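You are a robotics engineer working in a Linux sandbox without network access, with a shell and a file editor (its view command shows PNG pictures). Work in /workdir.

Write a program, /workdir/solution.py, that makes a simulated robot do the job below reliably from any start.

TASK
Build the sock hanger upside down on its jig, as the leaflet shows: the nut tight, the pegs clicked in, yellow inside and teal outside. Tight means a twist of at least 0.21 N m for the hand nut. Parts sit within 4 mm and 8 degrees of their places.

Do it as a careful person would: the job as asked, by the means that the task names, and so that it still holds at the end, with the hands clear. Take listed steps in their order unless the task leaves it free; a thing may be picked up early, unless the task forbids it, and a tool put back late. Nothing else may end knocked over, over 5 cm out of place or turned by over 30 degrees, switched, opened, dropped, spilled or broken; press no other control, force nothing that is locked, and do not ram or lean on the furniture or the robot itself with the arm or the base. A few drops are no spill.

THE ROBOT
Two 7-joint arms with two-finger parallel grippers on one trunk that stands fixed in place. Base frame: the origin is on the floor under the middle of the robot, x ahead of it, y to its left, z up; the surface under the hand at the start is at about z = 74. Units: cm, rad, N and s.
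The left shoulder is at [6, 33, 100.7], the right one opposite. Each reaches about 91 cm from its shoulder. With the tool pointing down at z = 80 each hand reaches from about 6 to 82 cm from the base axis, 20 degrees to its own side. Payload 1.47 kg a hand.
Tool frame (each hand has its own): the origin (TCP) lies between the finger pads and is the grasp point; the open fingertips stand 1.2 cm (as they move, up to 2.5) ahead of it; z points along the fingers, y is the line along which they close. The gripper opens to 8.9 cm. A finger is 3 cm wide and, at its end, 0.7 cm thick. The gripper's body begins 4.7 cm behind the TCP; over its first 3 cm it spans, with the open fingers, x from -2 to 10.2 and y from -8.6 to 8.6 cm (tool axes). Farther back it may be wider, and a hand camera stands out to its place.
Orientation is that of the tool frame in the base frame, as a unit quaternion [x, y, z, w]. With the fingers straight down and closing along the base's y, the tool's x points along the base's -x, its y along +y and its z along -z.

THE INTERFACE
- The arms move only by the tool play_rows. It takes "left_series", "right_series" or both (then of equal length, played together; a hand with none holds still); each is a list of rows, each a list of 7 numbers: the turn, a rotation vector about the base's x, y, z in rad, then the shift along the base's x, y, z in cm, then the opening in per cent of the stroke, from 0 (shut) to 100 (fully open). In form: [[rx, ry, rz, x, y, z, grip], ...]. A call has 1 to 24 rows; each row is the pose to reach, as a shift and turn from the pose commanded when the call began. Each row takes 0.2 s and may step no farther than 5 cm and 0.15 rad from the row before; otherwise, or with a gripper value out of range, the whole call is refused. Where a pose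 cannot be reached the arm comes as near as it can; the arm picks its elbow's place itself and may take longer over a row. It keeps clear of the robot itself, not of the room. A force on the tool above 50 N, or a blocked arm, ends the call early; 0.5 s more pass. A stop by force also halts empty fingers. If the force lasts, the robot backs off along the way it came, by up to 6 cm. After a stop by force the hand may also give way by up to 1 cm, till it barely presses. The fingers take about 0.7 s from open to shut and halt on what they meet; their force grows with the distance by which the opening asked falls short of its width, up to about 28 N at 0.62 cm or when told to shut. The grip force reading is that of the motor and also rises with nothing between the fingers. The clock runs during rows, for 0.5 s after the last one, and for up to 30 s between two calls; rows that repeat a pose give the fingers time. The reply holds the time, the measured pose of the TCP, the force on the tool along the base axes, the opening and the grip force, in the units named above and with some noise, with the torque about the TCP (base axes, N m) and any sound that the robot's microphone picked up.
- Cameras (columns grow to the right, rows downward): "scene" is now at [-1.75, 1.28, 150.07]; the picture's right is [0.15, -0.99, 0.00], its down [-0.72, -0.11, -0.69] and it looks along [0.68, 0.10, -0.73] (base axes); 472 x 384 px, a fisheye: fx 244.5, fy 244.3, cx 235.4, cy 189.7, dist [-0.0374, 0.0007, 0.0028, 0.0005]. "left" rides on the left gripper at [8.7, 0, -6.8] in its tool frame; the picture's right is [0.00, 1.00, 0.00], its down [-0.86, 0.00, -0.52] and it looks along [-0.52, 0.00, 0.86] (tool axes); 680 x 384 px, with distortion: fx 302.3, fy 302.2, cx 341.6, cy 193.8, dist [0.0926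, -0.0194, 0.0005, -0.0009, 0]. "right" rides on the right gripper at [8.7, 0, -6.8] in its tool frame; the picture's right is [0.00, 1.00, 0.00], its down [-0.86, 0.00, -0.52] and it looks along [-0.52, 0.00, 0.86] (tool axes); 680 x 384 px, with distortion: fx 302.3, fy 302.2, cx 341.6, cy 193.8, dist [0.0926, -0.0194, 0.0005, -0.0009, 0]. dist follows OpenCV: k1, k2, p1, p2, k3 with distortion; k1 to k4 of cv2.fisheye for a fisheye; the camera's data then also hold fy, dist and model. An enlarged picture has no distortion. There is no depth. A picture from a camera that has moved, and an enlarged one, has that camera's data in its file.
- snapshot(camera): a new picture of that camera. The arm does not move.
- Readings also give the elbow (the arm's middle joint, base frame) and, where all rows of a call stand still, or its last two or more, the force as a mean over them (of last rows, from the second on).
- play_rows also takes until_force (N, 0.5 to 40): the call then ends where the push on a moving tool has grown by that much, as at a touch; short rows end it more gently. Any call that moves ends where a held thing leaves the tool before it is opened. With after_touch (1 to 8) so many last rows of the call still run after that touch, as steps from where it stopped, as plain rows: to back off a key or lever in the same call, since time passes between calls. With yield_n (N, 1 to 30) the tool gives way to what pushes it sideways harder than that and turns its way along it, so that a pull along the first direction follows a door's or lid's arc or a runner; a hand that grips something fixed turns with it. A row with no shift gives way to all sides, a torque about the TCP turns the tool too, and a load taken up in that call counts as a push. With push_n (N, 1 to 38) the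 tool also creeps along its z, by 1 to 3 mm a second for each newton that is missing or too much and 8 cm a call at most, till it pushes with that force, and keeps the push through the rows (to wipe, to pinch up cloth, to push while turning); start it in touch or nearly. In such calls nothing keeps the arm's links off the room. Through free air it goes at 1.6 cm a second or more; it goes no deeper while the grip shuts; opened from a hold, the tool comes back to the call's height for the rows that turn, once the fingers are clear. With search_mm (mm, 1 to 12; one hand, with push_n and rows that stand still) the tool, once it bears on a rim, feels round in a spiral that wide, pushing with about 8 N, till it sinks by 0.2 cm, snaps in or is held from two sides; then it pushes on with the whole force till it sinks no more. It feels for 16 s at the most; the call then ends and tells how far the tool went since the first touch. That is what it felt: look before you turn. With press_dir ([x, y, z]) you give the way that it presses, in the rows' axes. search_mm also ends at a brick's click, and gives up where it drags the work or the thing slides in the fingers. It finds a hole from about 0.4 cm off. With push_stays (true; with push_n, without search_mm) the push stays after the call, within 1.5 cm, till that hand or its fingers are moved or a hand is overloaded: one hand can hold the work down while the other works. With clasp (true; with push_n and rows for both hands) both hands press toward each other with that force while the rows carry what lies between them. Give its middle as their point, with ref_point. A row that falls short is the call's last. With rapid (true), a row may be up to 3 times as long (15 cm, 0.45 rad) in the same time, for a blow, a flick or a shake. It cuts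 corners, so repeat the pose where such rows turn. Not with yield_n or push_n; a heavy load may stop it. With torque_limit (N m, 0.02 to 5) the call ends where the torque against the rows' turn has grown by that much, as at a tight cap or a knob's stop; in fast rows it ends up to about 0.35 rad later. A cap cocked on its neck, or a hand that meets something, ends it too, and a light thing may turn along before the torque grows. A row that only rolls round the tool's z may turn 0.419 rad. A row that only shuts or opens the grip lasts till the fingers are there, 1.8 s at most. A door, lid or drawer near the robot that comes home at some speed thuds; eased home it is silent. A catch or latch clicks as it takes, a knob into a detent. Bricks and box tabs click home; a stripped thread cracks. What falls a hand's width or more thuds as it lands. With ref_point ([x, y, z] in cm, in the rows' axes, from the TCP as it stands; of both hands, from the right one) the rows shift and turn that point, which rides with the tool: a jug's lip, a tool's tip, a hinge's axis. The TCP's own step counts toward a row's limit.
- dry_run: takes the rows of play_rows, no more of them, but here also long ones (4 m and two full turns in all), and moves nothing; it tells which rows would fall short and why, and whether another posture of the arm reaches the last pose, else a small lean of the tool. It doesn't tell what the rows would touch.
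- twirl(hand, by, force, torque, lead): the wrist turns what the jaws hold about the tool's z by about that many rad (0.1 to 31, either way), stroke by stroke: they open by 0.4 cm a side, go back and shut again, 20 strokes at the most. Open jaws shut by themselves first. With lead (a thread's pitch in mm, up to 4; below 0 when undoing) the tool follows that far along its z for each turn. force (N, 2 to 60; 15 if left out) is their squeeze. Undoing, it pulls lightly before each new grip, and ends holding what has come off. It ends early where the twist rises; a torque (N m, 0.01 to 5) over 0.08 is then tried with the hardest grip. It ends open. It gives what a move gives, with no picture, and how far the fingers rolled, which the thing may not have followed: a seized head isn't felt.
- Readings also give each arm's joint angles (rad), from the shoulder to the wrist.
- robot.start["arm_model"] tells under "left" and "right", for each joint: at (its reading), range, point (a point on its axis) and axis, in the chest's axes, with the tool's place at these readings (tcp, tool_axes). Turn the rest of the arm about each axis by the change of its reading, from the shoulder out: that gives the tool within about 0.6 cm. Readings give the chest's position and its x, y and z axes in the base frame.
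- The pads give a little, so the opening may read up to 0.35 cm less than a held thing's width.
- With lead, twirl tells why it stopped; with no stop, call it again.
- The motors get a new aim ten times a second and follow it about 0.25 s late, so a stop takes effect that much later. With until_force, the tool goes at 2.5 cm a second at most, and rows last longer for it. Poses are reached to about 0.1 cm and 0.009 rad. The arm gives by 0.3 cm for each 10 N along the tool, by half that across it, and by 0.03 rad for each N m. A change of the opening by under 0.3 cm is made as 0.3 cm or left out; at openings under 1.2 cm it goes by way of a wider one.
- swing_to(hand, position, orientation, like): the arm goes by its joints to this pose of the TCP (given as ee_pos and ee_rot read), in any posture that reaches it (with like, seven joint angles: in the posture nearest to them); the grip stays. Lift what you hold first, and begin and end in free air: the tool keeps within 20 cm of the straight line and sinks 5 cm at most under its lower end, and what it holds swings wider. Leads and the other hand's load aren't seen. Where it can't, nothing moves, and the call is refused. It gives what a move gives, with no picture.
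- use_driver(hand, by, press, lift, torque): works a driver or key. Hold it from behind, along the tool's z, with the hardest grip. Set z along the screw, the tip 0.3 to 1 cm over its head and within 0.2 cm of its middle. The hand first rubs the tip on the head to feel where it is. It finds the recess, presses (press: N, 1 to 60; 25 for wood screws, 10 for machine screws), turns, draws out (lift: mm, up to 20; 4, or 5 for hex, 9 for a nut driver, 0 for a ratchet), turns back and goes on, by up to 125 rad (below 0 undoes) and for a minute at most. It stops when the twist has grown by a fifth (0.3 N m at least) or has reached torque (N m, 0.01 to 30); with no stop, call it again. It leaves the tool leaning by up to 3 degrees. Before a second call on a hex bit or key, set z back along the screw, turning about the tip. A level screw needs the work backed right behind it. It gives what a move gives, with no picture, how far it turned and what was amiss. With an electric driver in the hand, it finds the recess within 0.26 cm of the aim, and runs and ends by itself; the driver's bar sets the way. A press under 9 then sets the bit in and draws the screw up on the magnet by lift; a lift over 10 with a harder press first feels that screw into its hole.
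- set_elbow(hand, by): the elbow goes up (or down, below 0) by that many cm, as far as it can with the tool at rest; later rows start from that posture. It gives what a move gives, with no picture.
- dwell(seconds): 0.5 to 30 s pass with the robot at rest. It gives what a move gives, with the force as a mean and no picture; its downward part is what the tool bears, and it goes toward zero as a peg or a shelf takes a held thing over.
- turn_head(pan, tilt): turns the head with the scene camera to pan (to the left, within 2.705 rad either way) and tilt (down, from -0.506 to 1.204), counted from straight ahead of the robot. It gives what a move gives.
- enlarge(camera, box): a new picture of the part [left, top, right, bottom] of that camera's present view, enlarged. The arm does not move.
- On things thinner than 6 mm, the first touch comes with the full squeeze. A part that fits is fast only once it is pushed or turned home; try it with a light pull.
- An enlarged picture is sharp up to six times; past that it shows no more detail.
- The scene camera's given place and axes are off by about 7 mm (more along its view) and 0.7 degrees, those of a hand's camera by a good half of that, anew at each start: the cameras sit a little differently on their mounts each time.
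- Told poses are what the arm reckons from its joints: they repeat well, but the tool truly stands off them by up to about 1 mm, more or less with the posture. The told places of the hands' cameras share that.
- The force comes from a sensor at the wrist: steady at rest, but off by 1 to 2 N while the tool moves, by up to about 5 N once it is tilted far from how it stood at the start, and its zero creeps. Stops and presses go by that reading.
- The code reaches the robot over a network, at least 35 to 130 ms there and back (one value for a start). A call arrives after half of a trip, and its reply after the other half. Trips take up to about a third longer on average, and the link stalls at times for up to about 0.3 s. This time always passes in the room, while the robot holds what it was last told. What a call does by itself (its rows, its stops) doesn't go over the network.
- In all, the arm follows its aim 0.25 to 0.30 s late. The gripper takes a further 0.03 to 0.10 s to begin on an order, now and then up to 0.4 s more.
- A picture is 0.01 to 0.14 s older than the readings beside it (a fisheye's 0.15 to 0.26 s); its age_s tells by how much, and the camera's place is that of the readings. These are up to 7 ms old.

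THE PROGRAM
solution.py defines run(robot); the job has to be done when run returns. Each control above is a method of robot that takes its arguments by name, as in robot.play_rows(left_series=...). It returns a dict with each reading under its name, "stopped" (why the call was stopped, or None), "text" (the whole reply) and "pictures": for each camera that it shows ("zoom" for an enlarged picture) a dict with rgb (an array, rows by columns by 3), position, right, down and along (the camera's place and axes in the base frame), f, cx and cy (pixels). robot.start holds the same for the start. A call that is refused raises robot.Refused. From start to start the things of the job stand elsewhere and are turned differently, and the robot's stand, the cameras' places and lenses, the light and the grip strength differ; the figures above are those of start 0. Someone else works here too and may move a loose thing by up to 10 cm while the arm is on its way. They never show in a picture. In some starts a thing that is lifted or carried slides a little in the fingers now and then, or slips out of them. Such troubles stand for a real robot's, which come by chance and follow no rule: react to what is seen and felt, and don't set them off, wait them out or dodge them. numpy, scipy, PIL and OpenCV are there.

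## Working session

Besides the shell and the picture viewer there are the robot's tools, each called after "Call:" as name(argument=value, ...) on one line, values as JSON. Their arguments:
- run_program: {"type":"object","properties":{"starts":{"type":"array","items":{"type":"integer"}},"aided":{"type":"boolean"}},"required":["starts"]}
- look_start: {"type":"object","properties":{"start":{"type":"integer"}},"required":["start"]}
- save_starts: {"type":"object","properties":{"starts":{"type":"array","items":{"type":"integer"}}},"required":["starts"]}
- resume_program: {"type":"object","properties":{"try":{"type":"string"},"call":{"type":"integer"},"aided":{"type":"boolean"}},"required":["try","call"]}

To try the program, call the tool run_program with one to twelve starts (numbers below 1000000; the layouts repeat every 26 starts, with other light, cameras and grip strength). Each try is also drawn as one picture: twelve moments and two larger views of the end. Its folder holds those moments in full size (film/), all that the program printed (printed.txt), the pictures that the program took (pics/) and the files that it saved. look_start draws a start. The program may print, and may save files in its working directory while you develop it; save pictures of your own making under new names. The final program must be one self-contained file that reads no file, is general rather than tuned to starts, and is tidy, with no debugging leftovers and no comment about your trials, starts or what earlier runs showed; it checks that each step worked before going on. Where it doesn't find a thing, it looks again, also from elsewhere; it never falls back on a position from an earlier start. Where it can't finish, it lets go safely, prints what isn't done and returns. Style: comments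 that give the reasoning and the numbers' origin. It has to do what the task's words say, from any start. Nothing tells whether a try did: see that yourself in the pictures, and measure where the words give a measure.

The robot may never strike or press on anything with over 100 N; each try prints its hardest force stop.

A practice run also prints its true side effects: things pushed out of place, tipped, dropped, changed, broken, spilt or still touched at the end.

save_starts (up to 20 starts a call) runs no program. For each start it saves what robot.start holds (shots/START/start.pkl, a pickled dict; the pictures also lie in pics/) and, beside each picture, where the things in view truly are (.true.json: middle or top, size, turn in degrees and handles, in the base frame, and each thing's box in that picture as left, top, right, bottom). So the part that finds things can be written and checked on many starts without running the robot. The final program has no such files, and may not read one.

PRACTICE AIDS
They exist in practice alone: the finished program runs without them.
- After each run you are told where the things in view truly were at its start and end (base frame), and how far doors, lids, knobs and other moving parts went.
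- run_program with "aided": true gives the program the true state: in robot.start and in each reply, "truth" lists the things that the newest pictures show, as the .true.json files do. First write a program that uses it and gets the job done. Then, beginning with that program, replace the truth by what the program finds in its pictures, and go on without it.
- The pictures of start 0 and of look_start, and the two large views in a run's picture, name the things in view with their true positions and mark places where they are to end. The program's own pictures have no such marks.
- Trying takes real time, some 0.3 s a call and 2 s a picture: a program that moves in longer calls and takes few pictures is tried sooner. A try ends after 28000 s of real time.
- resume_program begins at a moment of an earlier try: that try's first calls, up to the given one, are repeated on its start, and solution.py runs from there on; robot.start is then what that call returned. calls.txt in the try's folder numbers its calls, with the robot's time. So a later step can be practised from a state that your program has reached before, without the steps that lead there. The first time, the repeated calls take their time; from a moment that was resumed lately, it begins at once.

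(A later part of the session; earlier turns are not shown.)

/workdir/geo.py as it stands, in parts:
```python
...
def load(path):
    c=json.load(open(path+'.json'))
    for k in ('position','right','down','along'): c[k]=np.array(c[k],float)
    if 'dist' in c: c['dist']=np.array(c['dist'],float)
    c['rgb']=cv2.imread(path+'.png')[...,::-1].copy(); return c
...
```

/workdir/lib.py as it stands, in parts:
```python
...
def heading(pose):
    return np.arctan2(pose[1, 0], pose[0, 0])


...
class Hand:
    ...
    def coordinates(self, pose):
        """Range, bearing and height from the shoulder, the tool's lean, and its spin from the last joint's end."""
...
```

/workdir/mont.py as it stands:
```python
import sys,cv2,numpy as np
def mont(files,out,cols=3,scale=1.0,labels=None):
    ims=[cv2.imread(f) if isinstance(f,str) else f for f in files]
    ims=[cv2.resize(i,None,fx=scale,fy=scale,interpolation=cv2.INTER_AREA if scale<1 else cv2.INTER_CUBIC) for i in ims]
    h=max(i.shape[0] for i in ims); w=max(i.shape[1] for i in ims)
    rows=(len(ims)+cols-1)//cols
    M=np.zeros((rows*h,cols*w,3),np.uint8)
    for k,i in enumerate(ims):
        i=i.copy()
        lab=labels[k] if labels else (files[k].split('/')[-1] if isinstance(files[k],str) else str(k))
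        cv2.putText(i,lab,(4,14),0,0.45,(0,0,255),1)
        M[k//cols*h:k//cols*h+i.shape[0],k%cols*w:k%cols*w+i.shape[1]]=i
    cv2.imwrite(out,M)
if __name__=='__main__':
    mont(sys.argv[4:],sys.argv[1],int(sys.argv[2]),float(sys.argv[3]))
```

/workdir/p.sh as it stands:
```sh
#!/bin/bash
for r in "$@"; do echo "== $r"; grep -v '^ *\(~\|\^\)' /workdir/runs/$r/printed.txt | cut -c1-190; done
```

```bash
cd /workdir; sed -n 250,480p src/i_job.py; cat rec.py
```

```text
        zero, hand.clicked = hand.force, False
        hand.feel(shift(z=-0.15) @ goal, 3, step=0.25)

        def above():
            return hand.pose[2, 3] - goal[2, 3]

        print(' down %.2f' % above(), hand.force, hand.reply.get('heard'))  # DEBUG
        if not hand.holds(hand.span):
            return False
        if seated and kind in PEGS.values():
            return self.click_in(hand, goal, zero)
        if seated and kind is NUT:
            return above() < free - 0.2              # it sinks 0.4 cm over the stud's tip before the thread takes it
        if above() > 0.25 and free:
            hand.play([hand.pose] * 2, push_n=6, search_mm=4, press_dir=[0, 0, -1])
            print(' search %.2f' % above(), hand.reply.get(f'the {hand.side} tool went since the first touch'), (hand.reply['stopped'] or '')[28:90])  # DEBUG
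        return above() < (0.25 if free else 0.6) and hand.holds(hand.span)

    def click_in(self, hand, goal, zero):
        """Presses a peg that touches its socket home; if it does not click, it is left free of the socket.

        The plug enters 0.3 cm before the catch holds it up, so under a firm push the depth tells the socket from its rim.
        """
        aside = np.zeros(2)

        def above():
            return hand.pose[2, 3] - goal[2, 3]

        def push_to(force):
            """Arm and pads give by 0.3 to 0.5 cm for 10 N and creep sideways; each step aims anew, and yields to a side load."""
            clicked = hand.clicked
            for _ in range(10):
                load = hand.force - zero
                if abs(force - load[2]) < 2.5 or hand.clicked != clicked or above() < -1.2 and force > load[2]:
                    break
                aside[:] = np.clip(aside + 0.012 * load[:2], -0.25, 0.25)
                depth = np.clip((0.05 if force < 30 else 0.032) * (force - load[2]), -1.0, 0.7 if load[2] < 5 else 0.45)
                hand.play([shift(*aside, above() - depth * part) @ goal for part in (0.5, 1, 1, 1)])
                print('  push %.2f' % above(), (hand.force - zero).round(1), (hand.pose - goal)[:2, 3].round(2), hand.reply.get('heard') or '', hand.reply['stopped'] or '')  # DEBUG

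        for searched in (False, True):
            if searched:
                hand.play([hand.pose] * 2, push_n=10, search_mm=3, press_dir=[0, 0, -1])
                print(' search %.2f' % above(), hand.force, hand.reply.get(f'the {hand.side} tool went since the first touch'), (hand.reply['stopped'] or '')[28:90])  # DEBUG
                aside[:] = (hand.pose - goal)[:2, 3] / 2
            for force in (19, CLICK_LIMIT):
                if not hand.clicked and (force < CLICK_LIMIT or above() < 0.65):
                    push_to(force)
            push_to(3)
            if hand.clicked:
                return True
        # A plug that sticks in the socket would lift the whole hanger out of the jig, so the way up is felt.
        push_to(0)
        if hand.feel(shift(*aside, PEG_PLUG + 0.7) @ goal, 2, step=0.25):
            hand.feel(shift(*aside, 0) @ goal, 3, step=0.25)
            self.release(hand)
            raise DeadEnd('a peg sticks in its socket without a click')
        return False

    def release(self, hand):
        if not hand.opening:
            hand.grip(hand.span + 1.2)
        hand.take_up(None)
        hand.move(shift(z=6) @ hand.pose, step=1.5, rest=1)

    def place(self, hand, target):
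        """Puts what the hand holds on its seat, or on a resting place, and checks that it is there."""
        bench, kind = self.bench, hand.kind
        target = self.put(hand, target)
        if kind is NUT and target.seat is not None:
            self.screw_on(hand)
        self.release(hand)
        view = hand.look()
        if target.seat is None:
            bench.lay(Part(kind, target.pose))
            self.traces.append(target.pose[:3, 3])
            bench.scan(view)
            return
        spin = inverse(bench.seat(kind, target.seat)) @ target.pose
        bench.filled[kind].add(target.seat)
        hand.correct_height(view, bench.follow_hub(view))
        pose = bench.seat(kind, target.seat) @ spin
        print(' after', looks_like(view, kind, pose), bench.hub[:2, 3].round(2), round(np.degrees(heading(bench.hub)), 1), 'sag %.2f' % hand.sag, 'swing', np.degrees(bench.swing).round(1))  # DEBUG
        if not looks_like(view, kind, pose):
            view = self.look_at(carry(pose, kind.face), 24)
            if view and not looks_like(view, kind, pose):
                bench.filled[kind].remove(target.seat)
                self.traces.append(pose[:3, 3])
                raise Trouble(f'the {kind.name} did not stay on')

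    def tidy(self):
        """After a trouble: notes where a part was lost, and lays down one that is still held, to be taken anew."""
        for hand in self.hands:
            for _ in range(2):
                if hand.kind and hand.holds(hand.span):
                    with contextlib.suppress(Trouble):
                        hand.feel(shift(z=3) @ hand.pose, 5)
                        targets = rests(self.bench, hand.kind) + clearings(self.bench, hand.kind, hand.pose @ hand.held)
                        self.place(hand, plan_put(self.bench, hand, hand.kind, hand.held, targets))
            if hand.kind and not hand.holds(hand.span):
                self.traces.append((hand.pose @ hand.held)[:3, 3])
                hand.take_up(None)

    # ---- the nut
    def steady(self, hand):
        """The hub would spin with the nut, so this hand holds the end of a bar, leaning out of the turning hand's way."""
        bench, centre = self.bench, self.bench.jig[:3, 3]
        turning = [Drum(centre, 12, JIG_TOP + 10.3, JIG_TOP + 45), Drum(centre, 7.5, JIG_TOP + 3.3, JIG_TOP + 10.3)]
        ways = []
        for bar in bench.fitted(BAR):
            grasp = grasps(bar, 2.6)
            slack = np.minimum(hand.slack(grasp.tool), hand.slack(grasp.tool @ shift(z=-APPROACH)))
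            side = unit(bar.middle - centre) @ unit(hand.shoulder - self.other(hand).shoulder)
            ways += [(grasp.cost[k] - 2 * side, bar, grasp.tool[k]) for k in np.flatnonzero((slack > 2) & (abs(grasp.opening - 2.9) < 0.01))]
        for _, bar, tool in sorted(ways, key=lambda way: way[0]):
            path = tool @ shifts(np.linspace(-APPROACH, 0, 3)[:, None] * UP)
            if room_for(path, 2.9, bench.solids(but=bar)).min() > 0 and room_for(path, 2.9, turning).min() > 0.5:
                hand.opening, hand.parked = 2.9, False
                hand.travel(path[0], bench.solids() + turning)
                blocked = hand.feel(tool, 5)
                if not blocked:
                    hand.grip(0)
                if blocked or not hand.holds(BAR_WIDTH):
                    hand.grip(2.9)
                    hand.move(path[0])
                    raise Trouble('the hanger could not be held')
                return path[0], turning
        raise Trouble('no bar can be held')

    def screw_on(self, hand):
        """Screws the nut tight while the other hand holds the hanger."""
        other = self.other(hand)
        back, turning = self.steady(other)
        try:
            self.tighten(hand)
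        finally:
            other.grip(2.9)
            other.move(back)
            self.park(other, turning)

    def tighten(self, hand):
        """Runs the nut down stroke by stroke, following the thread, and tightens it by the wrist's torque reading."""
        axis = shift(*(hand.pose @ hand.held)[:2, 3], hand.pose[2, 3])
        first, last = 5.4, 0.9                       # the spins between which the last joint turns freely

        def roll(to, step, lead, **options):
            """Rolls the tool to a spin, going down by lead for each turn; gives how far it turned."""
            start = hand.posture(hand.pose)[1]
            angles = np.linspace(0, start - to, int(np.ceil(abs(start - to) / step)) + 1)[1:]
            hand.play([hand.pose @ shift(z=lead * angle / (2 * np.pi)) @ turn(z=angle) for angle in angles], **options)
            angle = start - hand.posture(hand.pose)[1]
            axis[2, 3] -= lead * angle / (2 * np.pi)
            return angle

        def regrip(spin):
            """Takes the nut anew at this spin, upright over the stud; gives the torque's zero."""
            hand.grip(NUT_WIDTH + 1.0)
            roll(spin, 0.39, 0)
            hand.move(axis @ turn(z=heading(hand.pose @ FINGERS_DOWN)) @ FINGERS_DOWN)
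            zero = hand.twist
            hand.grip(0)
            if not hand.holds(NUT_WIDTH - 0.1):
                raise Trouble('the nut is not on the stud')
            return zero

        def twist_to(torque):
            """The seated nut takes about 1.5 N m for each rad; gives up if it turns on without that rise."""
            zero, twist = regrip(first), 0.0
            for step in range(40):
                hand.play([hand.pose @ turn(z=np.clip((torque + 0.02 - twist) / 1.5, 0.02, 0.08))] * 3)
                twist = hand.twist - zero
                print(' twist', twist, zero, round(hand.posture(hand.pose)[1], 3), hand.reply.get('heard'))  # DEBUG
                if twist >= torque or step > 4 and twist < 0.06:
                    break
            return twist >= torque

        turned = 0.0
        for _ in range(20):
            # A stop takes effect 0.3 s late, so the last turns are slow.
            regrip(first)
            turned += roll(last, 0.39 if turned < NUT_RUN - 11 else 0.14, THREAD_PITCH, torque_limit=0.08)
            print(' stroke %.1f z %.2f' % (turned, hand.pose[2, 3]), hand.force, hand.reply[hand.side + '_ft_torque'], hand.width, round(hand.joints[6], 2), (hand.reply['stopped'] or '')[28:70])  # DEBUG
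            seated = turned > NUT_RUN - 8
            if hand.reply['stopped'] and twist_to(TIGHT if seated else 0.15):
                if seated:
                    hand.grip(NUT_WIDTH + 1.2)
                    return
                break
        # It binds before it is down, or never comes down: it goes off again, to be set on anew.
        turned = min(turned, NUT_RUN) + 2 * np.pi
        while turned > 0:
            regrip(last)
            turned += min(roll(first, 0.39, THREAD_PITCH * (turned > 2 * np.pi)), -1.0)
        if hand.feel(shift(z=HOVER[NUT]) @ hand.pose, 2):
            self.release(hand)
            raise DeadEnd('the nut is stuck on the stud')
        raise Trouble('the nut did not run down the thread')

    # ---- the whole
    def fit_all(self, kind):
        """Each part may go by a resting place, and a few tries may fail."""
        self.traces, failures = [], 0
        for _ in range(3 * NEEDED[kind] + 6):
            if not self.bench.lacking(kind):
                return
            try:
                self.place(*self.pick(kind))
            except Trouble as trouble:
                print('Trouble:', trouble)
                self.tidy()
                failures += 1
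                if failures > 4 or any(hand.kind for hand in self.hands) or isinstance(trouble, DeadEnd):
                    raise
        raise Trouble(f'the {kind.name} took too many tries')

    def build(self):
        try:
            self.survey()
            for kind in NEEDED:
                self.fit_all(kind)
            print('The sock hanger is built.')
        except Trouble as trouble:
            lacking = [f'{self.bench.lacking(kind) if self.bench else count} x {kind.name}' for kind, count in NEEDED.items()]
            print(f'Not finished: {trouble}. Still to be fitted:', ', '.join(lacking))
        for hand in self.hands:
            with contextlib.suppress(Trouble):
                self.park(hand)


def run(robot):
    Job(robot).build()


import pickle as _pk, traceback as _tb, time as _tm
_KINDS={k.name:k for k in NEEDED}
class Rec:
    def __init__(s,robot):
        s._r=robot; s.start=robot.start; s.Refused=robot.Refused; s.log=[('start',{},robot.start)]; s.states={}; s.base=0
        if '_STATE' in globals():
            st=_pk.loads(_STATE); s.base=st['call']; s.start=dict(s.dwell(seconds=0.5)); s.start['arm_model']=st['arm_model']
    def __getattr__(s,name):
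        f=getattr(s._r,name)
        def g(**k):
            r=f(**k); s.log.append((name,k,r)); return r
        return g
def _dump(job):
    b=job.bench; R=job.robot; call=len(R.log)-1+R.base
    R.states[call]=_pk.dumps(dict(call=call,arm_model=R.start['arm_model'],hands=[(h.mount,h.sag,h.parked,h.opening) for h in job.hands],
        bench={k:v for k,v in b.__dict__.items() if k not in('loose','filled')},loose=[(p.kind.name,p.pose,p.range) for p in b.loose],filled={k.name:v for k,v in b.filled.items()}))
    return call
def _load(job):
    st=_pk.loads(_STATE); b=job.bench=Bench(np.zeros(3),np.eye(4)); b.__dict__.update(st['bench'])
    b.loose=[Part(_KINDS[n],p,r) for n,p,r in st['loose']]; b.filled={_KINDS[n]:v for n,v in st['filled'].items()}
    for h,(h.mount,h.sag,h.parked,h.opening) in zip(job.hands,st['hands']): h.note(h.reply)
_transfer=Job.pick
def _tr(self,kind):
    print('@',_dump(self),kind.name,'cpu %.0f'%_tm.process_time()); return _transfer(self,kind)
Job.pick=_tr
if '_STATE' in globals(): Job.survey=_load
_run=run
def run(robot):
    robot=Rec(robot)
    try: _run(robot)
    except Exception: print(_tb.format_exc()[-1500:])
    finally:
        _pk.dump(robot.log,open('log.pkl','wb')); _pk.dump(robot.states,open('states.pkl','wb'))
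```

```bash
cd /workdir; cat dev.py my/col.py my/v1.py sum.py mock.py; ls runs | tail -20; ls runs/023_start18 | head; du -sh runs; df -h . | tail -1
```

```text
import pickle, numpy as np, cv2
from lib import *
from mont import mont
def pose_of(r,side):
    p=shift(*r[side+'_ee_pos']); p[:3,:3]=Rotation.from_quat(r[side+'_ee_rot']).as_matrix(); return p
def views_of(path,mounts=None):
    """list of (call index, side, kind, View)"""
    L=pickle.load(open(path,'rb')); out=[]; last=L[0][2]
    for i,(n,k,r) in enumerate(L):
        if isinstance(r,dict) and 'left_ee_pos' in r: last=r
        if n in('snapshot','enlarge'):
            side=k['camera']; key=side if n=='snapshot' else 'zoom'
            if side=='scene': out.append((i,side,key,View(r['pictures'][key]))); continue
            out.append((i,side,key,View(r['pictures'][key],pose_of(last,side),(mounts or {}).get(side,CAMERA_MOUNT),last[side+'_grip_width'])))
    return L,out
def bgr(v): return np.ascontiguousarray(np.clip(v.rgb,0,255).astype(np.uint8)[...,::-1])
def dots(im,px,col=(0,0,255),s=1,r=1):
    for p in np.reshape(px,(-1,2)):
        if abs(p).max()<5000: cv2.circle(im,(int(round((p[0]+.5)*s*16-8)),int(round((p[1]+.5)*s*16-8))),int(r*16),col,-1,cv2.LINE_AA,4)
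    return im
def show_edges(v,edges,pose,s=1,span=None):
    im=cv2.resize(bgr(v),None,fx=s,fy=s,interpolation=cv2.INTER_CUBIC)
    for e in edges:
        dots(im,v.project(carry(pose,e.points)),(0,0,255),s,0.8)
        if span: dots(im,e.find(v,pose,span)[1],(0,255,0),s,0.6)
    return im
np.set_printoptions(precision=3,suppress=True,linewidth=170)
def calibrated_views(run):
    L=pickle.load(open(run+'/log.pkl','rb')); mounts={}
    class R:
        def __init__(s,r): s.start=r
        def snapshot(s,camera): return s.start
    S=run.rstrip('/').split('start')[-1]
    import os
    r=pickle.load(open(f'shots/{S}/start.pkl','rb')) if os.path.exists(f'shots/{S}') else L[0][2]
    for s in ('left','right'):
        h=Hand(R(r),s); h.calibrate(); mounts[s]=h.mount
    L,V=views_of(run+'/log.pkl',mounts)
    return L,{i:v for i,s,k,v in V}
def crop(im,px,m=30):
    lo=np.maximum(px.min(0)-m,0).astype(int); hi=(px.max(0)+m).astype(int); return im[lo[1]:hi[1],lo[0]:hi[0]]
def hcat(ims):
    H=max(i.shape[0] for i in ims); return np.hstack([np.pad(i,((0,H-i.shape[0]),(0,4),(0,0))) for i in ims])
def vcat(ims):
    W=max(i.shape[1] for i in ims); return np.vstack([np.pad(i,((0,4),(0,W-i.shape[1]),(0,0))) for i in ims])
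import sys,glob; sys.path.insert(0,'/workdir')
from dev import *
def parts_of(T):
    P=[]
    for t in T:
        p=shift(*t['centre'])@turn(z=np.radians(t['yaw']))
        if t.get('tilt',0)>3: continue
        if 'arm' in t['name']: P.append(Part(BAR,p@shift(-6.2,0,.7)))
        elif 'disc' in t['name']: P.append(Part(DISC,p@shift(z=.8)))
        elif 'nut' in t['name']: P.append(Part(NUT,p@shift(z=.7)))
        elif 'swivel' in t['name']: P.append(Part(PEGS[t['name'].split()[0]],p@shift(z=-3.6)))
    return P
def mounts_of(L):
    """by the calibration pictures in the log"""
    m={}; last=L[0][2]
    for n,k,r in L:
        if 'left_ee_pos' in r: last=r
        if n=='snapshot' and k['camera']!='scene' and k['camera'] not in m and last[k['camera']+'_grip_width']>8.7:
            class R:
                start=dict(L[0][2],**{x:y for x,y in last.items() if x!='pictures'})
                def snapshot(s,camera): return r
            h=Hand(R(),k['camera'])
            if h.calibrate(): m[k['camera']]=h.mount
    return m
def each_view(run,only=None):
    L=pickle.load(open(run+'/log.pkl','rb')); m=mounts_of(L); last=L[0][2]
    for i,(n,k,r) in enumerate(L):
        if 'left_ee_pos' in r: last=r
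        if n=='snapshot' and k['camera'] in m and (only is None or i in only):
            s=k['camera']; yield i,s,View(r['pictures'][s],pose_of(last,s),m[s],last[s+'_grip_width']),r.get('truth',[])
if __name__=='__main__':
    D={}
    for run in sorted(glob.glob('runs/023*'))+['runs/019_start1','runs/019_start3']:
        S=pickle.load(open(run+'/states.pkl','rb')); jig=pickle.loads(list(S.values())[0])['bench']['jig'] if S else None
        for i,s,v,T in each_view(run):
            P=parts_of(T)
            def put(name,pts,vv):
                ok=vv.shows(pts)
                if ok.sum()>=4: D.setdefault(name,[]).append((run[5:],i,np.array([v.read(c,pts[ok]) for c in v.logs]).T))
            for p in P:
                if np.linalg.norm(p.middle-v.eye)>45 or p.kind is BAR: continue
                if sum(q.kind in PEGS.values() for q in P)>=8 and p.kind in PEGS.values(): continue
                hid=[x for q in P if q is not p and (q.kind in PEGS.values() or q.kind is NUT) for x in q.pieces()]
                if jig is not None and p.middle[2]<81: hid.append(carry(jig,barrel(JIG_RADIUS,-JIG_THICK,0,48)))
                put(p.kind.tint,carry(p.pose,p.kind.face),v.behind(hid))
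            if jig is not None and len(P)<8:
                put('wood',carry(jig,np.vstack([r*spokes(24) for r in (6,9,12,14.5)])),v.behind([x for q in P if q.middle[2]>81 for x in q.pieces()],5))
    pickle.dump(D,open('my/col.pkl','wb'))
    for k,v in D.items(): print(k,len(v))
import sys; sys.path.insert(0,'/workdir')
from dev import *
L,V=calibrated_views(sys.argv[1])
sel=list(map(int,sys.argv[2:]))
if not sel: print(sorted(V)); sys.exit()
ims=[cv2.putText(bgr(V[k]),str(k),(5,20),0,0.7,(0,0,255),2) for k in sel]
cv2.imwrite('my/a.png',vcat([hcat(ims[i:i+2]) for i in range(0,len(ims),2)]))
import sys,pickle,numpy as np
from dev import *
L=pickle.load(open(sys.argv[1]+'/log.pkl','rb'))
a,b=(int(sys.argv[2]),int(sys.argv[3])) if len(sys.argv)>3 else (0,len(L))
for i,(n,k,r) in list(enumerate(L))[a:b]:
    if 'left_ee_pos' not in r: print(i,n,k); continue
    s='left' if 'left_series' in k or k.get('hand')=='left' else 'right'
    o={x:y for x,y in k.items() if 'series' not in x}
    rows=k.get(s+'_series',[])
    print(i,n,s[0],len(rows),o,'t',r['t'],np.array(r[s+'_ee_pos']),'w',r[s+'_grip_width'],'F',np.array(r[s+'_contact_force']),'j',np.array(r[s+'_joint angles']).round(2),(r['stopped'] or '')[:150],r.get('heard') or '')
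from dev import *
import types,time,sys
lay=pickle.load(open('my/lay.pkl','rb')); sc=pickle.load(open('my/scene.pkl','rb'))
def bench_of(s,hd=0.3):
    st=pickle.load(open(f'shots/{s}/start.pkl','rb')); rb=types.SimpleNamespace(start=st)
    hub,lf=sc[s]; hub=np.r_[hub[:2]-[.3,0],JIG_TOP]; B=Bench(hub,lf); B.hub=B.hub@turn(z=hd); B.slots=[]; pegs=[]
    for t in lay[s][1]:
        c=np.array(t['centre']); p=shift(*c)@turn(z=np.radians(t['yaw']))
        if 'arm' in t['name']: B.loose.append(Part(BAR,p@shift(-6.2,0,.7)))
        elif 'disc' in t['name']: B.loose.append(Part(DISC,p@shift(z=.8)))
        elif 'nut' in t['name']: B.loose.append(Part(NUT,p@shift(z=.7)))
        elif 'peg' in t['name']: pegs.append((p@shift(z=-3.6),t['name'].split()[0]))
    best=None
    for f in (0,np.pi):
        for sl,n in rack_slots():
            if n!=pegs[0][1]: continue
            R=pegs[0][0]@turn(z=f)@inverse(sl)
            e=sum(min(distance(R@q,p) for q,m in rack_slots() if m==k) for p,k in pegs)
            if best is None or e<best[0]: best=e,R
    B.rack=best[1]; B.rack[2,3]=PEG_IN_RACK; B.slots=rack_slots()
    return [Hand(rb,'left'),Hand(rb,'right')],B
if __name__=='__main__':
  for s in map(int,sys.argv[1:]):
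    hands,B=bench_of(s,0.3+s); o=[]; t0=time.time()
    for kind in NEEDED:
        while B.lacking(kind) and B.supply(kind):
            t=time.time()
            P=plan_next(B,hands,kind,())
            if P is None: o.append(f'!!{kind.name}x{len(B.supply(kind))}'); break
            B.take(P.part); g=P.grasp; P.hand.pose=shift(z=6)@P.target.pose@inverse(g.held)
            for h in hands: h.parked=h is not P.hand
            lean=np.arccos(min(1,-g.tool[2,2])); sw=np.linalg.norm(turn_between(g.tool@g.held,P.part.pose)); aside=np.linalg.norm((P.way_out[1]-g.tool)[:2,3])
            x=inverse(g.held)@[0,0,2.5,1]
            o.append(kind.name[0]+P.hand.side[0].upper()+(f'l{lean:.2f}' if lean>.01 else '')+(f's{sw:.1f}' if sw>.01 else '')+(f'a{aside:.0f}' if aside>.01 else '')+('X' if abs(g.held[1,1])<.5 and 'peg' in kind.name else '')+('>rest' if P.target.seat is None else '*' if 'peg' in kind.name and abs(np.sin(heading(P.target.pose)-heading(B.hub)-P.target.seat*np.pi/3))>.1 else '')+(f'({time.time()-t:.0f}s)' if time.time()-t>3 else ''))
            if P.target.seat is None: B.loose.append(Part(kind,P.target.pose))
            else: B.filled[kind].add(P.target.seat)
    print(s,' '.join(o),'%.0fs'%(time.time()-t0),flush=True)
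014_start0
015_start0
016_start0
016_start1
017_start0
018_start0
018_start1
019_start1
019_start3
020_start1
021_start1
022_start1
023_start12
023_start15
023_start18
023_start20
023_start23
023_start5
023_start6
023_start8
calls.txt
film
film.png
log.pkl
pics
printed.txt
solution.py
states.pkl
1.3G	runs
/dev/vda        252G  2.8G   79G   4% /
```

```bash
cd /workdir; ./p.sh 023_start6 023_start20 023_start5 | cut -c1-170 | tail -120
```

```text
== 023_start6
Not finished: a pose is out of reach. Still to be fitted: 6 x bar, 1 x disc, 1 x nut, 6 x yellow peg, 6 x teal peg
== 023_start20
jig right [60.94  4.09 81.7 ] [0.9  0.82]
heading 29.5 [0.05 0.39 0.23]
jig left [61.01  4.01 81.69] [0.89 1.  ]
heading 30.5 [0.06 0.13 0.95]
leaflet [0.05 0.49] [88.1 16. ] -3.5 [0.96 0.37 1.  ]
Not finished: the rack of pegs is nowhere to be seen. Still to be fitted: 6 x bar, 1 x disc, 1 x nut, 6 x yellow peg, 6 x teal peg
== 023_start5
jig right [60.97 -1.05 81.65] [0.93 1.  ]
heading 29.5 [ 0.07  0.24 -0.16]
jig left [61.19 -0.91 81.71] [0.67 1.  ]
heading 30.5 [ 0.03  0.48 -0.26]
leaflet [ 0.08 -0.62] [ 89.3 -10.5] 1.9 [0.58 1.   0.67]
@ 16 bar cpu 2
pick bar left [65.82 31.99 74.7 ] 88.2 lean 0.15 open 2.9 cost 0.2 seat 0 t 39.5
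 hold [ 0.07  0.   -0.07] [ 0.001 -0.003  0.001] [0.86 1.   1.   1.  ] True 1.2
 aim [ 0.    0.05 -0.1 ] [0.003 0.001 0.006] hub [61.08 -0.92] 30.5 sag 0.03
 down 0.04 [-0.6 -0.1  0.4] None
 after True [61.21 -0.84] 30.5 sag -0.02 swing [0. 0. 0. 0. 0. 0.]
@ 30 bar cpu 2
pick bar left [54.01 28.75 74.7 ] -174.6 lean 0.15 open 2.9 cost 0.2 seat 4 t 62.6
 hold [ 0.1  -0.01 -0.12] [-0.001 -0.004  0.002] [0.94 1.   0.8  1.  ] True 1.2
 aim [-0.1  -0.22 -0.13] [0.002 0.    0.002] hub [61.06 -0.96] 30.5 sag 0.03
 down 0.03 [0.  0.3 0.5] None
 after True [61.06 -0.98] 30.5 sag 0.02 swing [-0.  0.  0.  0.  0.  0.]
@ 45 bar cpu 3
pick bar left [43.58 34.59 74.7 ] -100.4 lean 0.00 open 2.9 cost 0.0 seat 3 t 85.1
 hold [-0.01 -0.   -0.01] [ 0.    -0.009  0.004] [0.85 1.   0.75 1.  ] True 1.2
 aim [-0.13 -0.03 -0.  ] [ 0.004 -0.006  0.011] hub [60.95 -0.96] 30.8 sag 0.02
 down 0.08 [0.1 0.2 0.4] None
 after True [60.93 -1.04] 31.0 sag -0.03 swing [ 0.   0.   0.   0.1 -0.1  0. ]
@ 60 bar cpu 4
pick bar left [54.87 37.74 74.7 ] 153.1 lean 0.00 open 2.9 cost 0.0 seat 1 t 107.8
 hold [ 0.09 -0.   -0.06] [-0.    -0.003  0.001] [0.82 1.   0.8  1.  ] True 1.2
 aim [0.17 0.16 0.  ] [-0.006 -0.    -0.009] hub [61.08 -0.92] 30.6 sag 0.06
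 down 0.06 [-0.1 -0.3  1.1] None
 after True [61.07 -0.88] 30.4 sag 0.03 swing [ 0.  -0.   0.   0.1 -0.1  0. ]
@ 74 bar cpu 4
pick bar left [89.  24.6 74.7] 83.6 lean 0.75 open 6.7 cost 6.7 seat 5 t 131.8
 hold [0.02 0.01 0.34] [-0.011 -0.011  0.01 ] [1. 1. 1. 1.] True 1.2
 aim [-0.28  0.19  0.22] [-0.004 -0.009  0.014] hub [61.   -0.88] 30.6 sag 0.00
 down 0.15 [-1.1 -0.1  0.3] None
 after True [61.   -0.86] 30.6 sag 0.03 swing [-0.   0.   0.   0.1 -0.   0.1]
@ 90 bar cpu 5
Trouble: no bar can be reached
@ 96 bar cpu 7
Trouble: no bar can be reached
@ 96 bar cpu 9
Trouble: no bar can be reached
@ 96 bar cpu 10
Trouble: no bar can be reached
@ 96 bar cpu 11
Trouble: no bar can be reached
Not finished: no bar can be reached. Still to be fitted: 1 x bar, 1 x disc, 1 x nut, 6 x yellow peg, 6 x teal peg
```

```bash
cd /workdir; python3 sum.py runs/023_start6 | cut -c1-260; python3 - <<'E'
import pickle,numpy as np
st=pickle.load(open('shots/6/start.pkl','rb'))
for s in ('left','right'):
    print(s,st[s+'_ee_pos'],st[s+'_ee_rot'],st[s+'_joint angles'])
    print(st['arm_model'][s]['range'])
import glob
from lib import *
import types
for f in sorted(glob.glob('shots/*/start.pkl'),key=lambda f:int(f.split('/')[1])):
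    st=pickle.load(open(f,'rb')); o=[]
    for s in ('right','left'):
        h=Hand(types.SimpleNamespace(start=st),s)
        o.append(f"{np.round(h.pose[:3,3],0)} j {np.round(h.joints,1)} spin {h.coordinates(h.pose)[5]:.2f}")
    print(f.split('/')[1],*o)
E
```

```text
0 start r 0 {} t 0.0 [ 43.14 -31.5  106.18] w 8.88 F [0. 0. 0.] j [-1.11 -0.64  0.85  2.1   0.47  1.51  2.73]  
1 play_rows r 20 {} t 4.2 [ 26.11 -59.4  105.05] w 8.88 F [ 0.6  0.  -0.1] j [-3.06 -1.7   0.61  2.1   1.09  2.45  3.06]  
2 set_elbow r 0 {'hand': 'right', 'by': 20} t 5.1 [ 26.13 -59.38 105.06] w 8.88 F [0.6 0.  0.1] j [-3.06 -1.7   0.61  2.1   1.09  2.44  3.06]  
3 play_rows r 3 {} t 5.9 [ 25.83 -59.38 105.1 ] w 8.88 F [0.8 0.  0.3] j [-3.06 -1.7   0.61  2.1   1.08  2.44  3.06]  
4 play_rows r 3 {} t 6.7 [ 25.63 -59.39 105.08] w 8.88 F [ 0.5 -0.2  0.1] j [-3.06 -1.7   0.61  2.11  1.08  2.44  3.06]  
5 set_elbow r 0 {'hand': 'right', 'by': 20} t 7.8 [ 25.64 -59.39 105.08] w 8.88 F [ 0.5 -0.3  0.1] j [-3.06 -1.7   0.61  2.11  1.08  2.44  3.06]  
6 play_rows r 3 {} t 8.6 [ 25.44 -59.39 105.08] w 8.88 F [ 0.7 -0.1  0.1] j [-3.06 -1.7   0.61  2.11  1.07  2.44  3.05]  
7 play_rows l 20 {} t 13.2 [ 23.82  60.77 104.94] w 8.88 F [ 0.  -0.1 -0.5] j [-0.25 -0.62 -0.56  2.26 -0.32  1.44 -1.62]  
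8 set_elbow l 0 {'hand': 'left', 'by': 20} t 14.5 [ 23.89  60.74 104.97] w 8.88 F [ 0.2 -0.1 -0.5] j [-0.68 -0.52 -0.25  2.27 -0.12  1.39 -1.81]  
left [31.83, 3.51, 114.24] [0.001, 1.0, 0.001, 0.0] [0.684, -0.262, 0.136, 1.805, 0.035, 1.597, -2.325]
[[-3.05433, 3.05433], [-2.02458, 2.05949], [-3.05433, 3.05433], [-0.05236, 3.15905], [-3.05433, 3.05433], [-1.65806, 3.10669], [-3.05433, 3.05433]]
right [43.14, -31.5, 106.18] [0.0, 1.0, 0.001, 0.0] [-1.114, -0.644, 0.85, 2.105, 0.469, 1.506, 2.733]
[[-3.05433, 3.05433], [-2.02458, 2.05949], [-3.05433, 3.05433], [-0.05236, 3.15905], [-3.05433, 3.05433], [-1.65806, 3.10669], [-3.05433, 3.05433]]
0 [ 40. -23. 104.] j [ 1.3 -0.7 -0.8  2.2 -0.5  1.5 -2.4] spin 6.00 [ 36.  14. 110.] j [ 1.  -0.4 -0.3  2.1 -0.1  1.5 -2.5] spin 0.54
1 [ 38. -27. 111.] j [ 1.3 -0.8 -0.7  2.1 -0.5  1.7 -2.4] spin 6.09 [ 38.   8. 113.] j [ 0.6 -0.2  0.   1.8  0.   1.6 -2.5] spin 0.66
2 [ 46. -66. 109.] j [-0.2  0.2 -0.5  1.5  0.1  1.5  2.4] spin 0.70 [ 34.  19. 114.] j [ 1.2 -0.6 -0.5  2.  -0.3  1.7 -2.4] spin 0.45
3 [ 42. -20. 106.] j [ 1.4 -0.5 -0.8  2.1 -0.4  1.4 -2.4] spin 5.93 [ 38.   7. 114.] j [ 0.6 -0.2  0.   1.7  0.   1.6 -2.5] spin 0.68
4 [ 40. -23. 108.] j [ 1.4 -0.6 -0.8  2.1 -0.4  1.5 -2.4] spin 5.99 [ 37.  12. 110.] j [ 0.9 -0.3 -0.3  2.  -0.1  1.5 -2.5] spin 0.59
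5 [ 39. -25. 109.] j [ 1.3 -0.7 -0.7  2.1 -0.4  1.6 -2.4] spin 6.03 [ 38.   8. 110.] j [ 0.6 -0.2  0.   1.9  0.   1.5 -2.5] spin 0.66
6 [ 43. -32. 106.] j [-1.1 -0.6  0.8  2.1  0.5  1.5  2.7] spin 6.24 [ 32.   4. 114.] j [ 0.7 -0.3  0.1  1.8  0.   1.6 -2.3] spin 0.85
7 [ 41. -21. 107.] j [ 1.4 -0.6 -0.8  2.1 -0.4  1.5 -2.4] spin 5.96 [ 38.  11. 107.] j [ 0.9 -0.3 -0.2  2.1 -0.1  1.4 -2.5] spin 0.61
8 [ 37. -28. 113.] j [ 1.3 -0.8 -0.7  2.  -0.5  1.8 -2.4] spin 6.12 [ 47.  13. 105.] j [ 0.4 -0.1  0.   1.9  0.   1.3 -2.7] spin 0.44
9 [ 46.   1. 108.] j [ 0.5  0.2  0.2  1.5 -0.   1.5 -2.4] spin 5.58 [ 42.  51. 111.] j [-0.7 -0.3  0.2  1.9  0.1  1.5  2.6] spin 5.83
10 [ 43. -18. 106.] j [ 1.4 -0.5 -0.8  2.1 -0.4  1.4 -2.4] spin 5.90 [ 34.  20. 111.] j [ 0.9 -0.6 -0.3  2.1 -0.2  1.6 -2.5] spin 0.44
11 [ 35. -18. 114.] j [ 1.1 -0.6 -0.4  2.  -0.2  1.7 -2.4] spin 5.80 [ 38.   9. 115.] j [ 0.7 -0.2 -0.   1.8 -0.   1.6 -2.5] spin 0.65
12 [ 36. -15. 115.] j [ 1.1 -0.4 -0.4  1.9 -0.2  1.6 -2.4] spin 5.74 [ 45.  20. 106.] j [ 1.2 -0.3 -0.7  2.  -0.2  1.4 -2.6] spin 0.31
13 [ 35. -18. 113.] j [ 1.1 -0.6 -0.4  2.  -0.2  1.6 -2.4] spin 5.81 [ 37.  14. 113.] j [ 0.9 -0.4 -0.3  1.9 -0.1  1.6 -2.5] spin 0.56
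14 [ 35. -30. 111.] j [ 1.3 -0.9 -0.7  2.1 -0.5  1.8 -2.4] spin 6.18 [ 39.   3. 109.] j [ 0.7 -0.1 -0.   1.8 -0.   1.4 -2.4] spin 0.73
15 [ 43. -42. 112.] j [-1.2 -0.4  0.7  1.9  0.3  1.6  2.6] spin 0.25 [ 39.   7. 112.] j [ 0.6 -0.2  0.1  1.8  0.   1.5 -2.5] spin 0.68
16 [ 39. -25. 110.] j [ 1.3 -0.7 -0.7  2.1 -0.4  1.7 -2.4] spin 6.05 [ 39.   7. 115.] j [ 0.6 -0.2  0.1  1.7  0.   1.6 -2.5] spin 0.68
17 [ 38.  -8. 113.] j [ 0.7 -0.2 -0.   1.8 -0.   1.5 -2.5] spin 5.63 [ 42.  33. 106.] j [ 1.1 -0.6 -0.8  2.1 -0.4  1.5 -2.7] spin 0.01
18 [ 35. -60. 110.] j [-0.9 -0.3  0.1  1.9  0.   1.5  2.4] spin 0.75 [ 42.  20. 106.] j [ 0.7 -0.4 -0.3  2.1 -0.1  1.4 -2.7] spin 0.34
19 [ 41. -22. 109.] j [ 1.4 -0.6 -0.8  2.  -0.4  1.6 -2.4] spin 5.98 [ 38.   9. 110.] j [ 0.9 -0.3 -0.2  1.9 -0.1  1.5 -2.5] spin 0.64
20 [ 44. -15. 107.] j [ 1.3 -0.3 -0.7  2.  -0.2  1.4 -2.5] spin 5.84 [ 35.  17. 113.] j [ 1.2 -0.6 -0.5  2.  -0.2  1.6 -2.4] spin 0.49
21 [ 39. -31. 108.] j [ 1.  -0.7 -0.7  2.2 -0.4  1.6 -2.6] spin 6.21 [ 46.   3. 112.] j [ 0.5  0.1  0.2  1.5 -0.   1.6 -2.5] spin 0.65
22 [ 45. -41. 108.] j [-1.1 -0.4  0.7  2.   0.2  1.4  2.7] spin 0.20 [ 32.   2. 115.] j [ 0.4 -0.2  0.4  1.7  0.1  1.6 -2.3] spin 0.87
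23 [ 51.  -3. 107.] j [ 0.2  0.3  0.5  1.4 -0.1  1.5 -2.5] spin 5.70 [ 40.  43. 106.] j [-1.1 -0.6  0.6  2.2  0.3  1.5  2.5] spin 5.99
24 [ 36. -16. 112.] j [ 1.1 -0.5 -0.4  2.  -0.2  1.6 -2.4] spin 5.77 [ 37.  13. 109.] j [ 0.9 -0.4 -0.3  2.1 -0.1  1.4 -2.5] spin 0.58
25 [ 43. -18. 106.] j [ 1.5 -0.5 -0.9  2.  -0.3  1.4 -2.4] spin 5.89 [ 42.  18. 107.] j [ 0.7 -0.3 -0.2  2.  -0.1  1.4 -2.7] spin 0.38
26 [ 36. -15. 113.] j [ 1.1 -0.4 -0.4  2.  -0.2  1.6 -2.4] spin 5.74 [ 35.  17. 114.] j [ 1.2 -0.5 -0.4  2.  -0.2  1.6 -2.4] spin 0.51
31 [ 38. -26. 107.] j [ 1.3 -0.8 -0.7  2.2 -0.5  1.6 -2.4] spin 6.07 [ 37.  12. 109.] j [ 0.9 -0.4 -0.3  2.  -0.1  1.5 -2.5] spin 0.59
35 [ 39.   3. 109.] j [ 0.7  0.   0.1  1.6 -0.   1.5 -2.3] spin 5.46 [ 43.  47. 105.] j [-0.9 -0.3  0.5  2.1  0.2  1.3  2.6] spin 5.93
52 [ 40. -23. 107.] j [ 1.3 -0.7 -0.8  2.1 -0.4  1.5 -2.4] spin 6.00 [ 42.  19. 108.] j [ 0.7 -0.3 -0.3  2.  -0.1  1.4 -2.7] spin 0.37
57 [ 40. -23. 110.] j [ 1.4 -0.6 -0.8  2.  -0.4  1.6 -2.4] spin 5.99 [ 44.  15. 106.] j [ 1.1 -0.3 -0.6  2.  -0.1  1.4 -2.6] spin 0.44
1005 [ 38.  -9. 106.] j [ 0.8 -0.3 -0.1  2.  -0.   1.4 -2.5] spin 5.64 [ 33.  21. 114.] j [ 1.2 -0.7 -0.5  2.  -0.3  1.7 -2.4] spin 0.42
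```

```bash
cd /workdir; ./p.sh 023_start23 | cut -c1-200 | tail -22; python3 sum.py runs/023_start23 | tail -32 | cut -c1-250
```

```text
 socket [0.03 0.02 0.  ] [1. 1.]
 aim [-0.04  0.07 -0.18] [-0.001 -0.002  0.001] hub [45.86 19.06] 30.7 sag -0.08
 down 0.81 [-0.9 -0.4 -0.2] None
  push 0.70 [-0.5 -2.4  8.1] [ 0.02 -0.01]  
  push 0.55 [-1.6 -4.3 13.9] [0.   0.02]  
  push 0.54 [-0.8 -4.  16.2] [0.05 0.  ]  
  push 0.53 [-0.4 -1.9 16.6] [0.   0.01]  
  push 0.48 [-0.1 -0.5 21.6] [0.04 0.02]  
  push 0.41 [-0.3 -1.  26.5] [0. 0.]  
  push 0.00 [ 1.3  1.6 25.9] [ 0.02 -0.02] snap 
  push 0.01 [4.9 8.  9.7] [-0.08 -0.29]  
  push 0.02 [3.4 5.8 6.5] [-0.07 -0.25]  
  push 0.02 [0.7 1.  7.8] [-0.06 -0.2 ]  
  push 0.02 [-0.9 -1.2  4.7] [-0.03 -0.16]  
 after True [45.91 19.09] 31.9 sag -0.04 swing [-0.3  0.5  1.1  0.3 -0.6 -2. ]
@ 346 yellow peg cpu 19
pick yellow peg left [42.82  2.99 78.35] -114.6 lean 0.15 open 3.3 cost 4.1 seat 5 t 592.4
Trouble: no free way
 hold [-0.19  0.   -0.09] [-0.002 -0.092 -0.001] [0.68] True 1.22
 aim [-0.09  0.51 -1.72] [-0.089  0.041  0.002] hub [45.91 19.09] 31.9 sag 0.01
 hold [ 0.01 -0.01  0.05] [ 0.005 -0.062  0.003] [0.95] True 1.19
Not finished: no free way. Still to be fitted: 0 x bar, 0 x disc, 0 x nut, 1 x yellow peg, 6 x teal peg
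333 play_rows r 4 {} t 549.3 [38.22 14.43 90.02] w 1.19 F [-1.4 -2.8  7.6] j [ 0.42  0.49  0.67  1.7  -0.35  1.07  0.66]  
334 play_rows r 4 {} t 550.6 [38.2  14.46 89.87] w 1.19 F [-2.4 -4.6 13.4] j [ 0.42  0.49  0.67  1.7  -0.35  1.07  0.66]  
335 play_rows r 4 {} t 552.0 [38.25 14.44 89.86] w 1.19 F [-1.4 -4.  15.6] j [ 0.42  0.49  0.67  1.7  -0.35  1.07  0.65]  
336 play_rows r 4 {} t 553.4 [38.2  14.45 89.85] w 1.19 F [-1.3 -2.1 15.8] j [ 0.42  0.49  0.67  1.7  -0.35  1.06  0.66]  
337 play_rows r 4 {} t 554.8 [38.24 14.46 89.8 ] w 1.19 F [-1.1 -0.8 21.2] j [ 0.42  0.49  0.67  1.7  -0.35  1.06  0.66]  
338 play_rows r 4 {} t 556.1 [38.2  14.44 89.73] w 1.19 F [-1.2 -1.3 25.8] j [ 0.42  0.49  0.67  1.71 -0.35  1.05  0.66]  
339 play_rows r 4 {} t 557.5 [38.22 14.42 89.32] w 1.19 F [ 0.5  1.3 25.4] j [ 0.42  0.5   0.67  1.7  -0.35  1.06  0.65]  snap
340 play_rows r 4 {} t 558.9 [38.12 14.15 89.33] w 1.19 F [4.  7.8 8.8] j [ 0.42  0.49  0.67  1.72 -0.34  1.05  0.65]  
341 play_rows r 4 {} t 560.2 [38.13 14.19 89.34] w 1.19 F [2.5 5.5 5.8] j [ 0.42  0.5   0.66  1.7  -0.35  1.07  0.66]  
342 play_rows r 4 {} t 561.6 [38.14 14.24 89.34] w 1.19 F [-0.4  0.8  7.3] j [ 0.43  0.5   0.66  1.7  -0.35  1.08  0.66]  
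343 play_rows r 4 {} t 563.0 [38.17 14.28 89.34] w 1.19 F [-1.7 -1.4  4.2] j [ 0.43  0.5   0.66  1.7  -0.35  1.08  0.65]  
344 play_rows r 2 {} t 564.6 [38.17 14.27 89.34] w 2.41 F [-1.2 -0.6 -0.8] j [ 0.43  0.5   0.66  1.7  -0.35  1.08  0.65]  
345 play_rows r 5 {} t 566.1 [38.13 14.26 95.03] w 2.41 F [-1.3 -0.7 -0.8] j [ 0.42  0.44  0.68  1.61 -0.3   1.21  0.62]  
346 snapshot {'camera': 'right'}
347 play_rows r 20 {} t 573.9 [ 43.48 -48.35 101.87] w 2.41 F [-1.2 -0.6 -0.3] j [-0.4  -0.24  0.01  2.15  0.    1.24  0.42]  
348 play_rows r 10 {} t 576.5 [ 23.87 -60.73 104.98] w 2.41 F [-1.  -0.7 -0.9] j [-0.74 -0.52 -0.2   2.28 -0.1   1.38  0.53]  
349 play_rows l 20 {} t 581.3 [ 47.15  35.02 100.11] w 2.18 F [-0.5 -0.4  0.4] j [-0.12 -0.21  0.07  2.17  0.01  1.19 -0.06]  
350 play_rows l 20 {} t 585.8 [42.21  1.78 86.32] w 2.18 F [-0.5 -0.7  0.5] j [ 0.33  0.18  0.39  2.16 -0.09  0.83 -1.21]  
351 snapshot {'camera': 'left'}
352 play_rows l 3 {} t 592.4 [42.72  2.64 86.52] w 3.23 F [-0.4 -0.7  0.5] j [ 0.26  0.14  0.39  2.22  0.13  0.75 -1.29]  
353 snapshot {'camera': 'left'}
354 play_rows l 10 {'until_force': 6} t 600.6 [42.55  1.92 82.05] w 3.23 F [-0.4 -0.5  0.4] j [ 0.28  0.24  0.39  2.24  0.08  0.62 -1.26]  
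355 play_rows l 2 {} t 602.0 [42.53  2.   82.  ] w 1.19 F [-0.2 -0.6  0.4] j [ 0.27  0.24  0.39  2.25  0.09  0.61 -1.27]  
356 play_rows l 2 {'until_force': 8} t 603.0 [42.5   1.91 83.09] w 1.19 F [-0.3 -0.6  0.3] j [ 0.28  0.22  0.39  2.24  0.08  0.65 -1.26]  
357 play_rows l 4 {'until_force': 8} t 604.4 [41.05  1.99 84.58] w 1.19 F [-0.4 -0.6 -0.2] j [ 0.27  0.15  0.41  2.27  0.12  0.68 -1.27]  
358 play_rows l 6 {'until_force': 5} t 606.6 [41.09  2.   87.61] w 1.19 F [-0.3 -0.8  0.2] j [ 0.26  0.08  0.41  2.25  0.16  0.76 -1.28]  
359 play_rows l 3 {} t 607.8 [42.35  2.03 88.15] w 1.19 F [-0.3 -0.7  0.2] j [ 0.25  0.12  0.41  2.18  0.13  0.83 -1.43]  
360 play_rows l 3 {} t 609.0 [42.46  1.5  86.86] w 1.22 F [-9.2 -2.6 28.8] j [ 0.26  0.16  0.41  2.18  0.11  0.78 -1.41]  
361 snapshot {'camera': 'left'}
362 play_rows l 3 {} t 610.2 [42.23  2.44 83.53] w 1.19 F [-0.7 -3.7  0.7] j [ 0.2   0.2   0.43  2.25  0.26  0.68 -1.59]  
363 snapshot {'camera': 'left'}
364 play_rows l 6 {'until_force': 5} t 615.6 [42.07  2.29 84.41] w 1.19 F [ 0.  -0.9  0.6] j [ 0.19  0.18  0.44  2.25  0.27  0.7  -1.59] stopped in row 4 (left hand): the force on the tool changed by as much as was asked; the commanded pose now lies 
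```

```bash
cd /workdir; python3 my/v1.py runs/023_start23 351 353 361 363; python3 - <<'E'
from dev import *
L=pickle.load(open('runs/023_start23/log.pkl','rb'))
for i in (353,361,363):
    print(i,[(t['name'],t['centre'],t['yaw'],t.get('tilt')) for t in L[i][2].get('truth',[]) if 'swivel' in t['name'] and t['centre'][2]<84])
for i in range(357,len(L)):
    r=L[i][2]
    if 'left_ee_pos' in r: print(i,r['left_ee_pos'],r['left_contact_force'],r['left_grip_width'],r['stopped'])
S=pickle.load(open('runs/023_start23/states.pkl','rb')); st=pickle.loads(S[346]); print(st['bench']['jig'][:3,3], st['bench']['rack'][:3,3], np.degrees(heading(st['bench']['rack'])), [(s[:2,3],t) for s,t in st['bench']['slots']])
E
```

```text
353 [('yellow swivel peg', [42.8, 3.0, 78.3], -114.0, 0), ('teal swivel peg', [50.5, -0.5, 78.3], -114.0, 0), ('teal swivel peg', [48.6, -4.5, 78.3], -114.0, 0), ('teal swivel peg', [46.7, -8.6, 78.3], -114.0, 0)]
361 [('yellow swivel peg', [43.0, 2.7, 83.4], -112.0, 9), ('teal swivel peg', [50.5, -0.5, 78.3], -114.0, 0), ('teal swivel peg', [48.6, -4.6, 78.3], -114.0, 0), ('teal swivel peg', [46.8, -8.7, 78.3], -114.0, 0)]
363 [('yellow swivel peg', [42.5, 3.1, 80.6], -114.0, 5), ('teal swivel peg', [50.5, -0.5, 78.3], -114.0, 0), ('teal swivel peg', [48.6, -4.6, 78.3], -114.0, 0), ('teal swivel peg', [46.8, -8.7, 78.3], -114.0, 0)]
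357 [41.05, 1.99, 84.58] [-0.4, -0.6, -0.2] 1.19 None
358 [41.09, 2.0, 87.61] [-0.3, -0.8, 0.2] 1.19 None
359 [42.35, 2.03, 88.15] [-0.3, -0.7, 0.2] 1.19 None
360 [42.46, 1.5, 86.86] [-9.2, -2.6, 28.8] 1.22 None
362 [42.23, 2.44, 83.53] [-0.7, -3.7, 0.7] 1.19 None
364 [42.07, 2.29, 84.41] [0.0, -0.9, 0.6] 1.19 stopped in row 4 (left hand): the force on the tool changed by as much as was asked; the commanded pose now lies on the row's line, as far along as the tool got
[46.021 18.883 81.68 ] [46.618 -3.744 74.7  ] -114.16487002216132 [(array([-4.5, -6.3]), 'yellow'), (array([-4.5,  2.1]), 'teal'), (array([0. , 2.1]), 'teal'), (array([4.5, 2.1]), 'teal'), (array([-4.5,  6.3]), 'teal'), (array([0. , 6.3]), 'teal'), (array([4.5, 6.3]), 'teal')]
```

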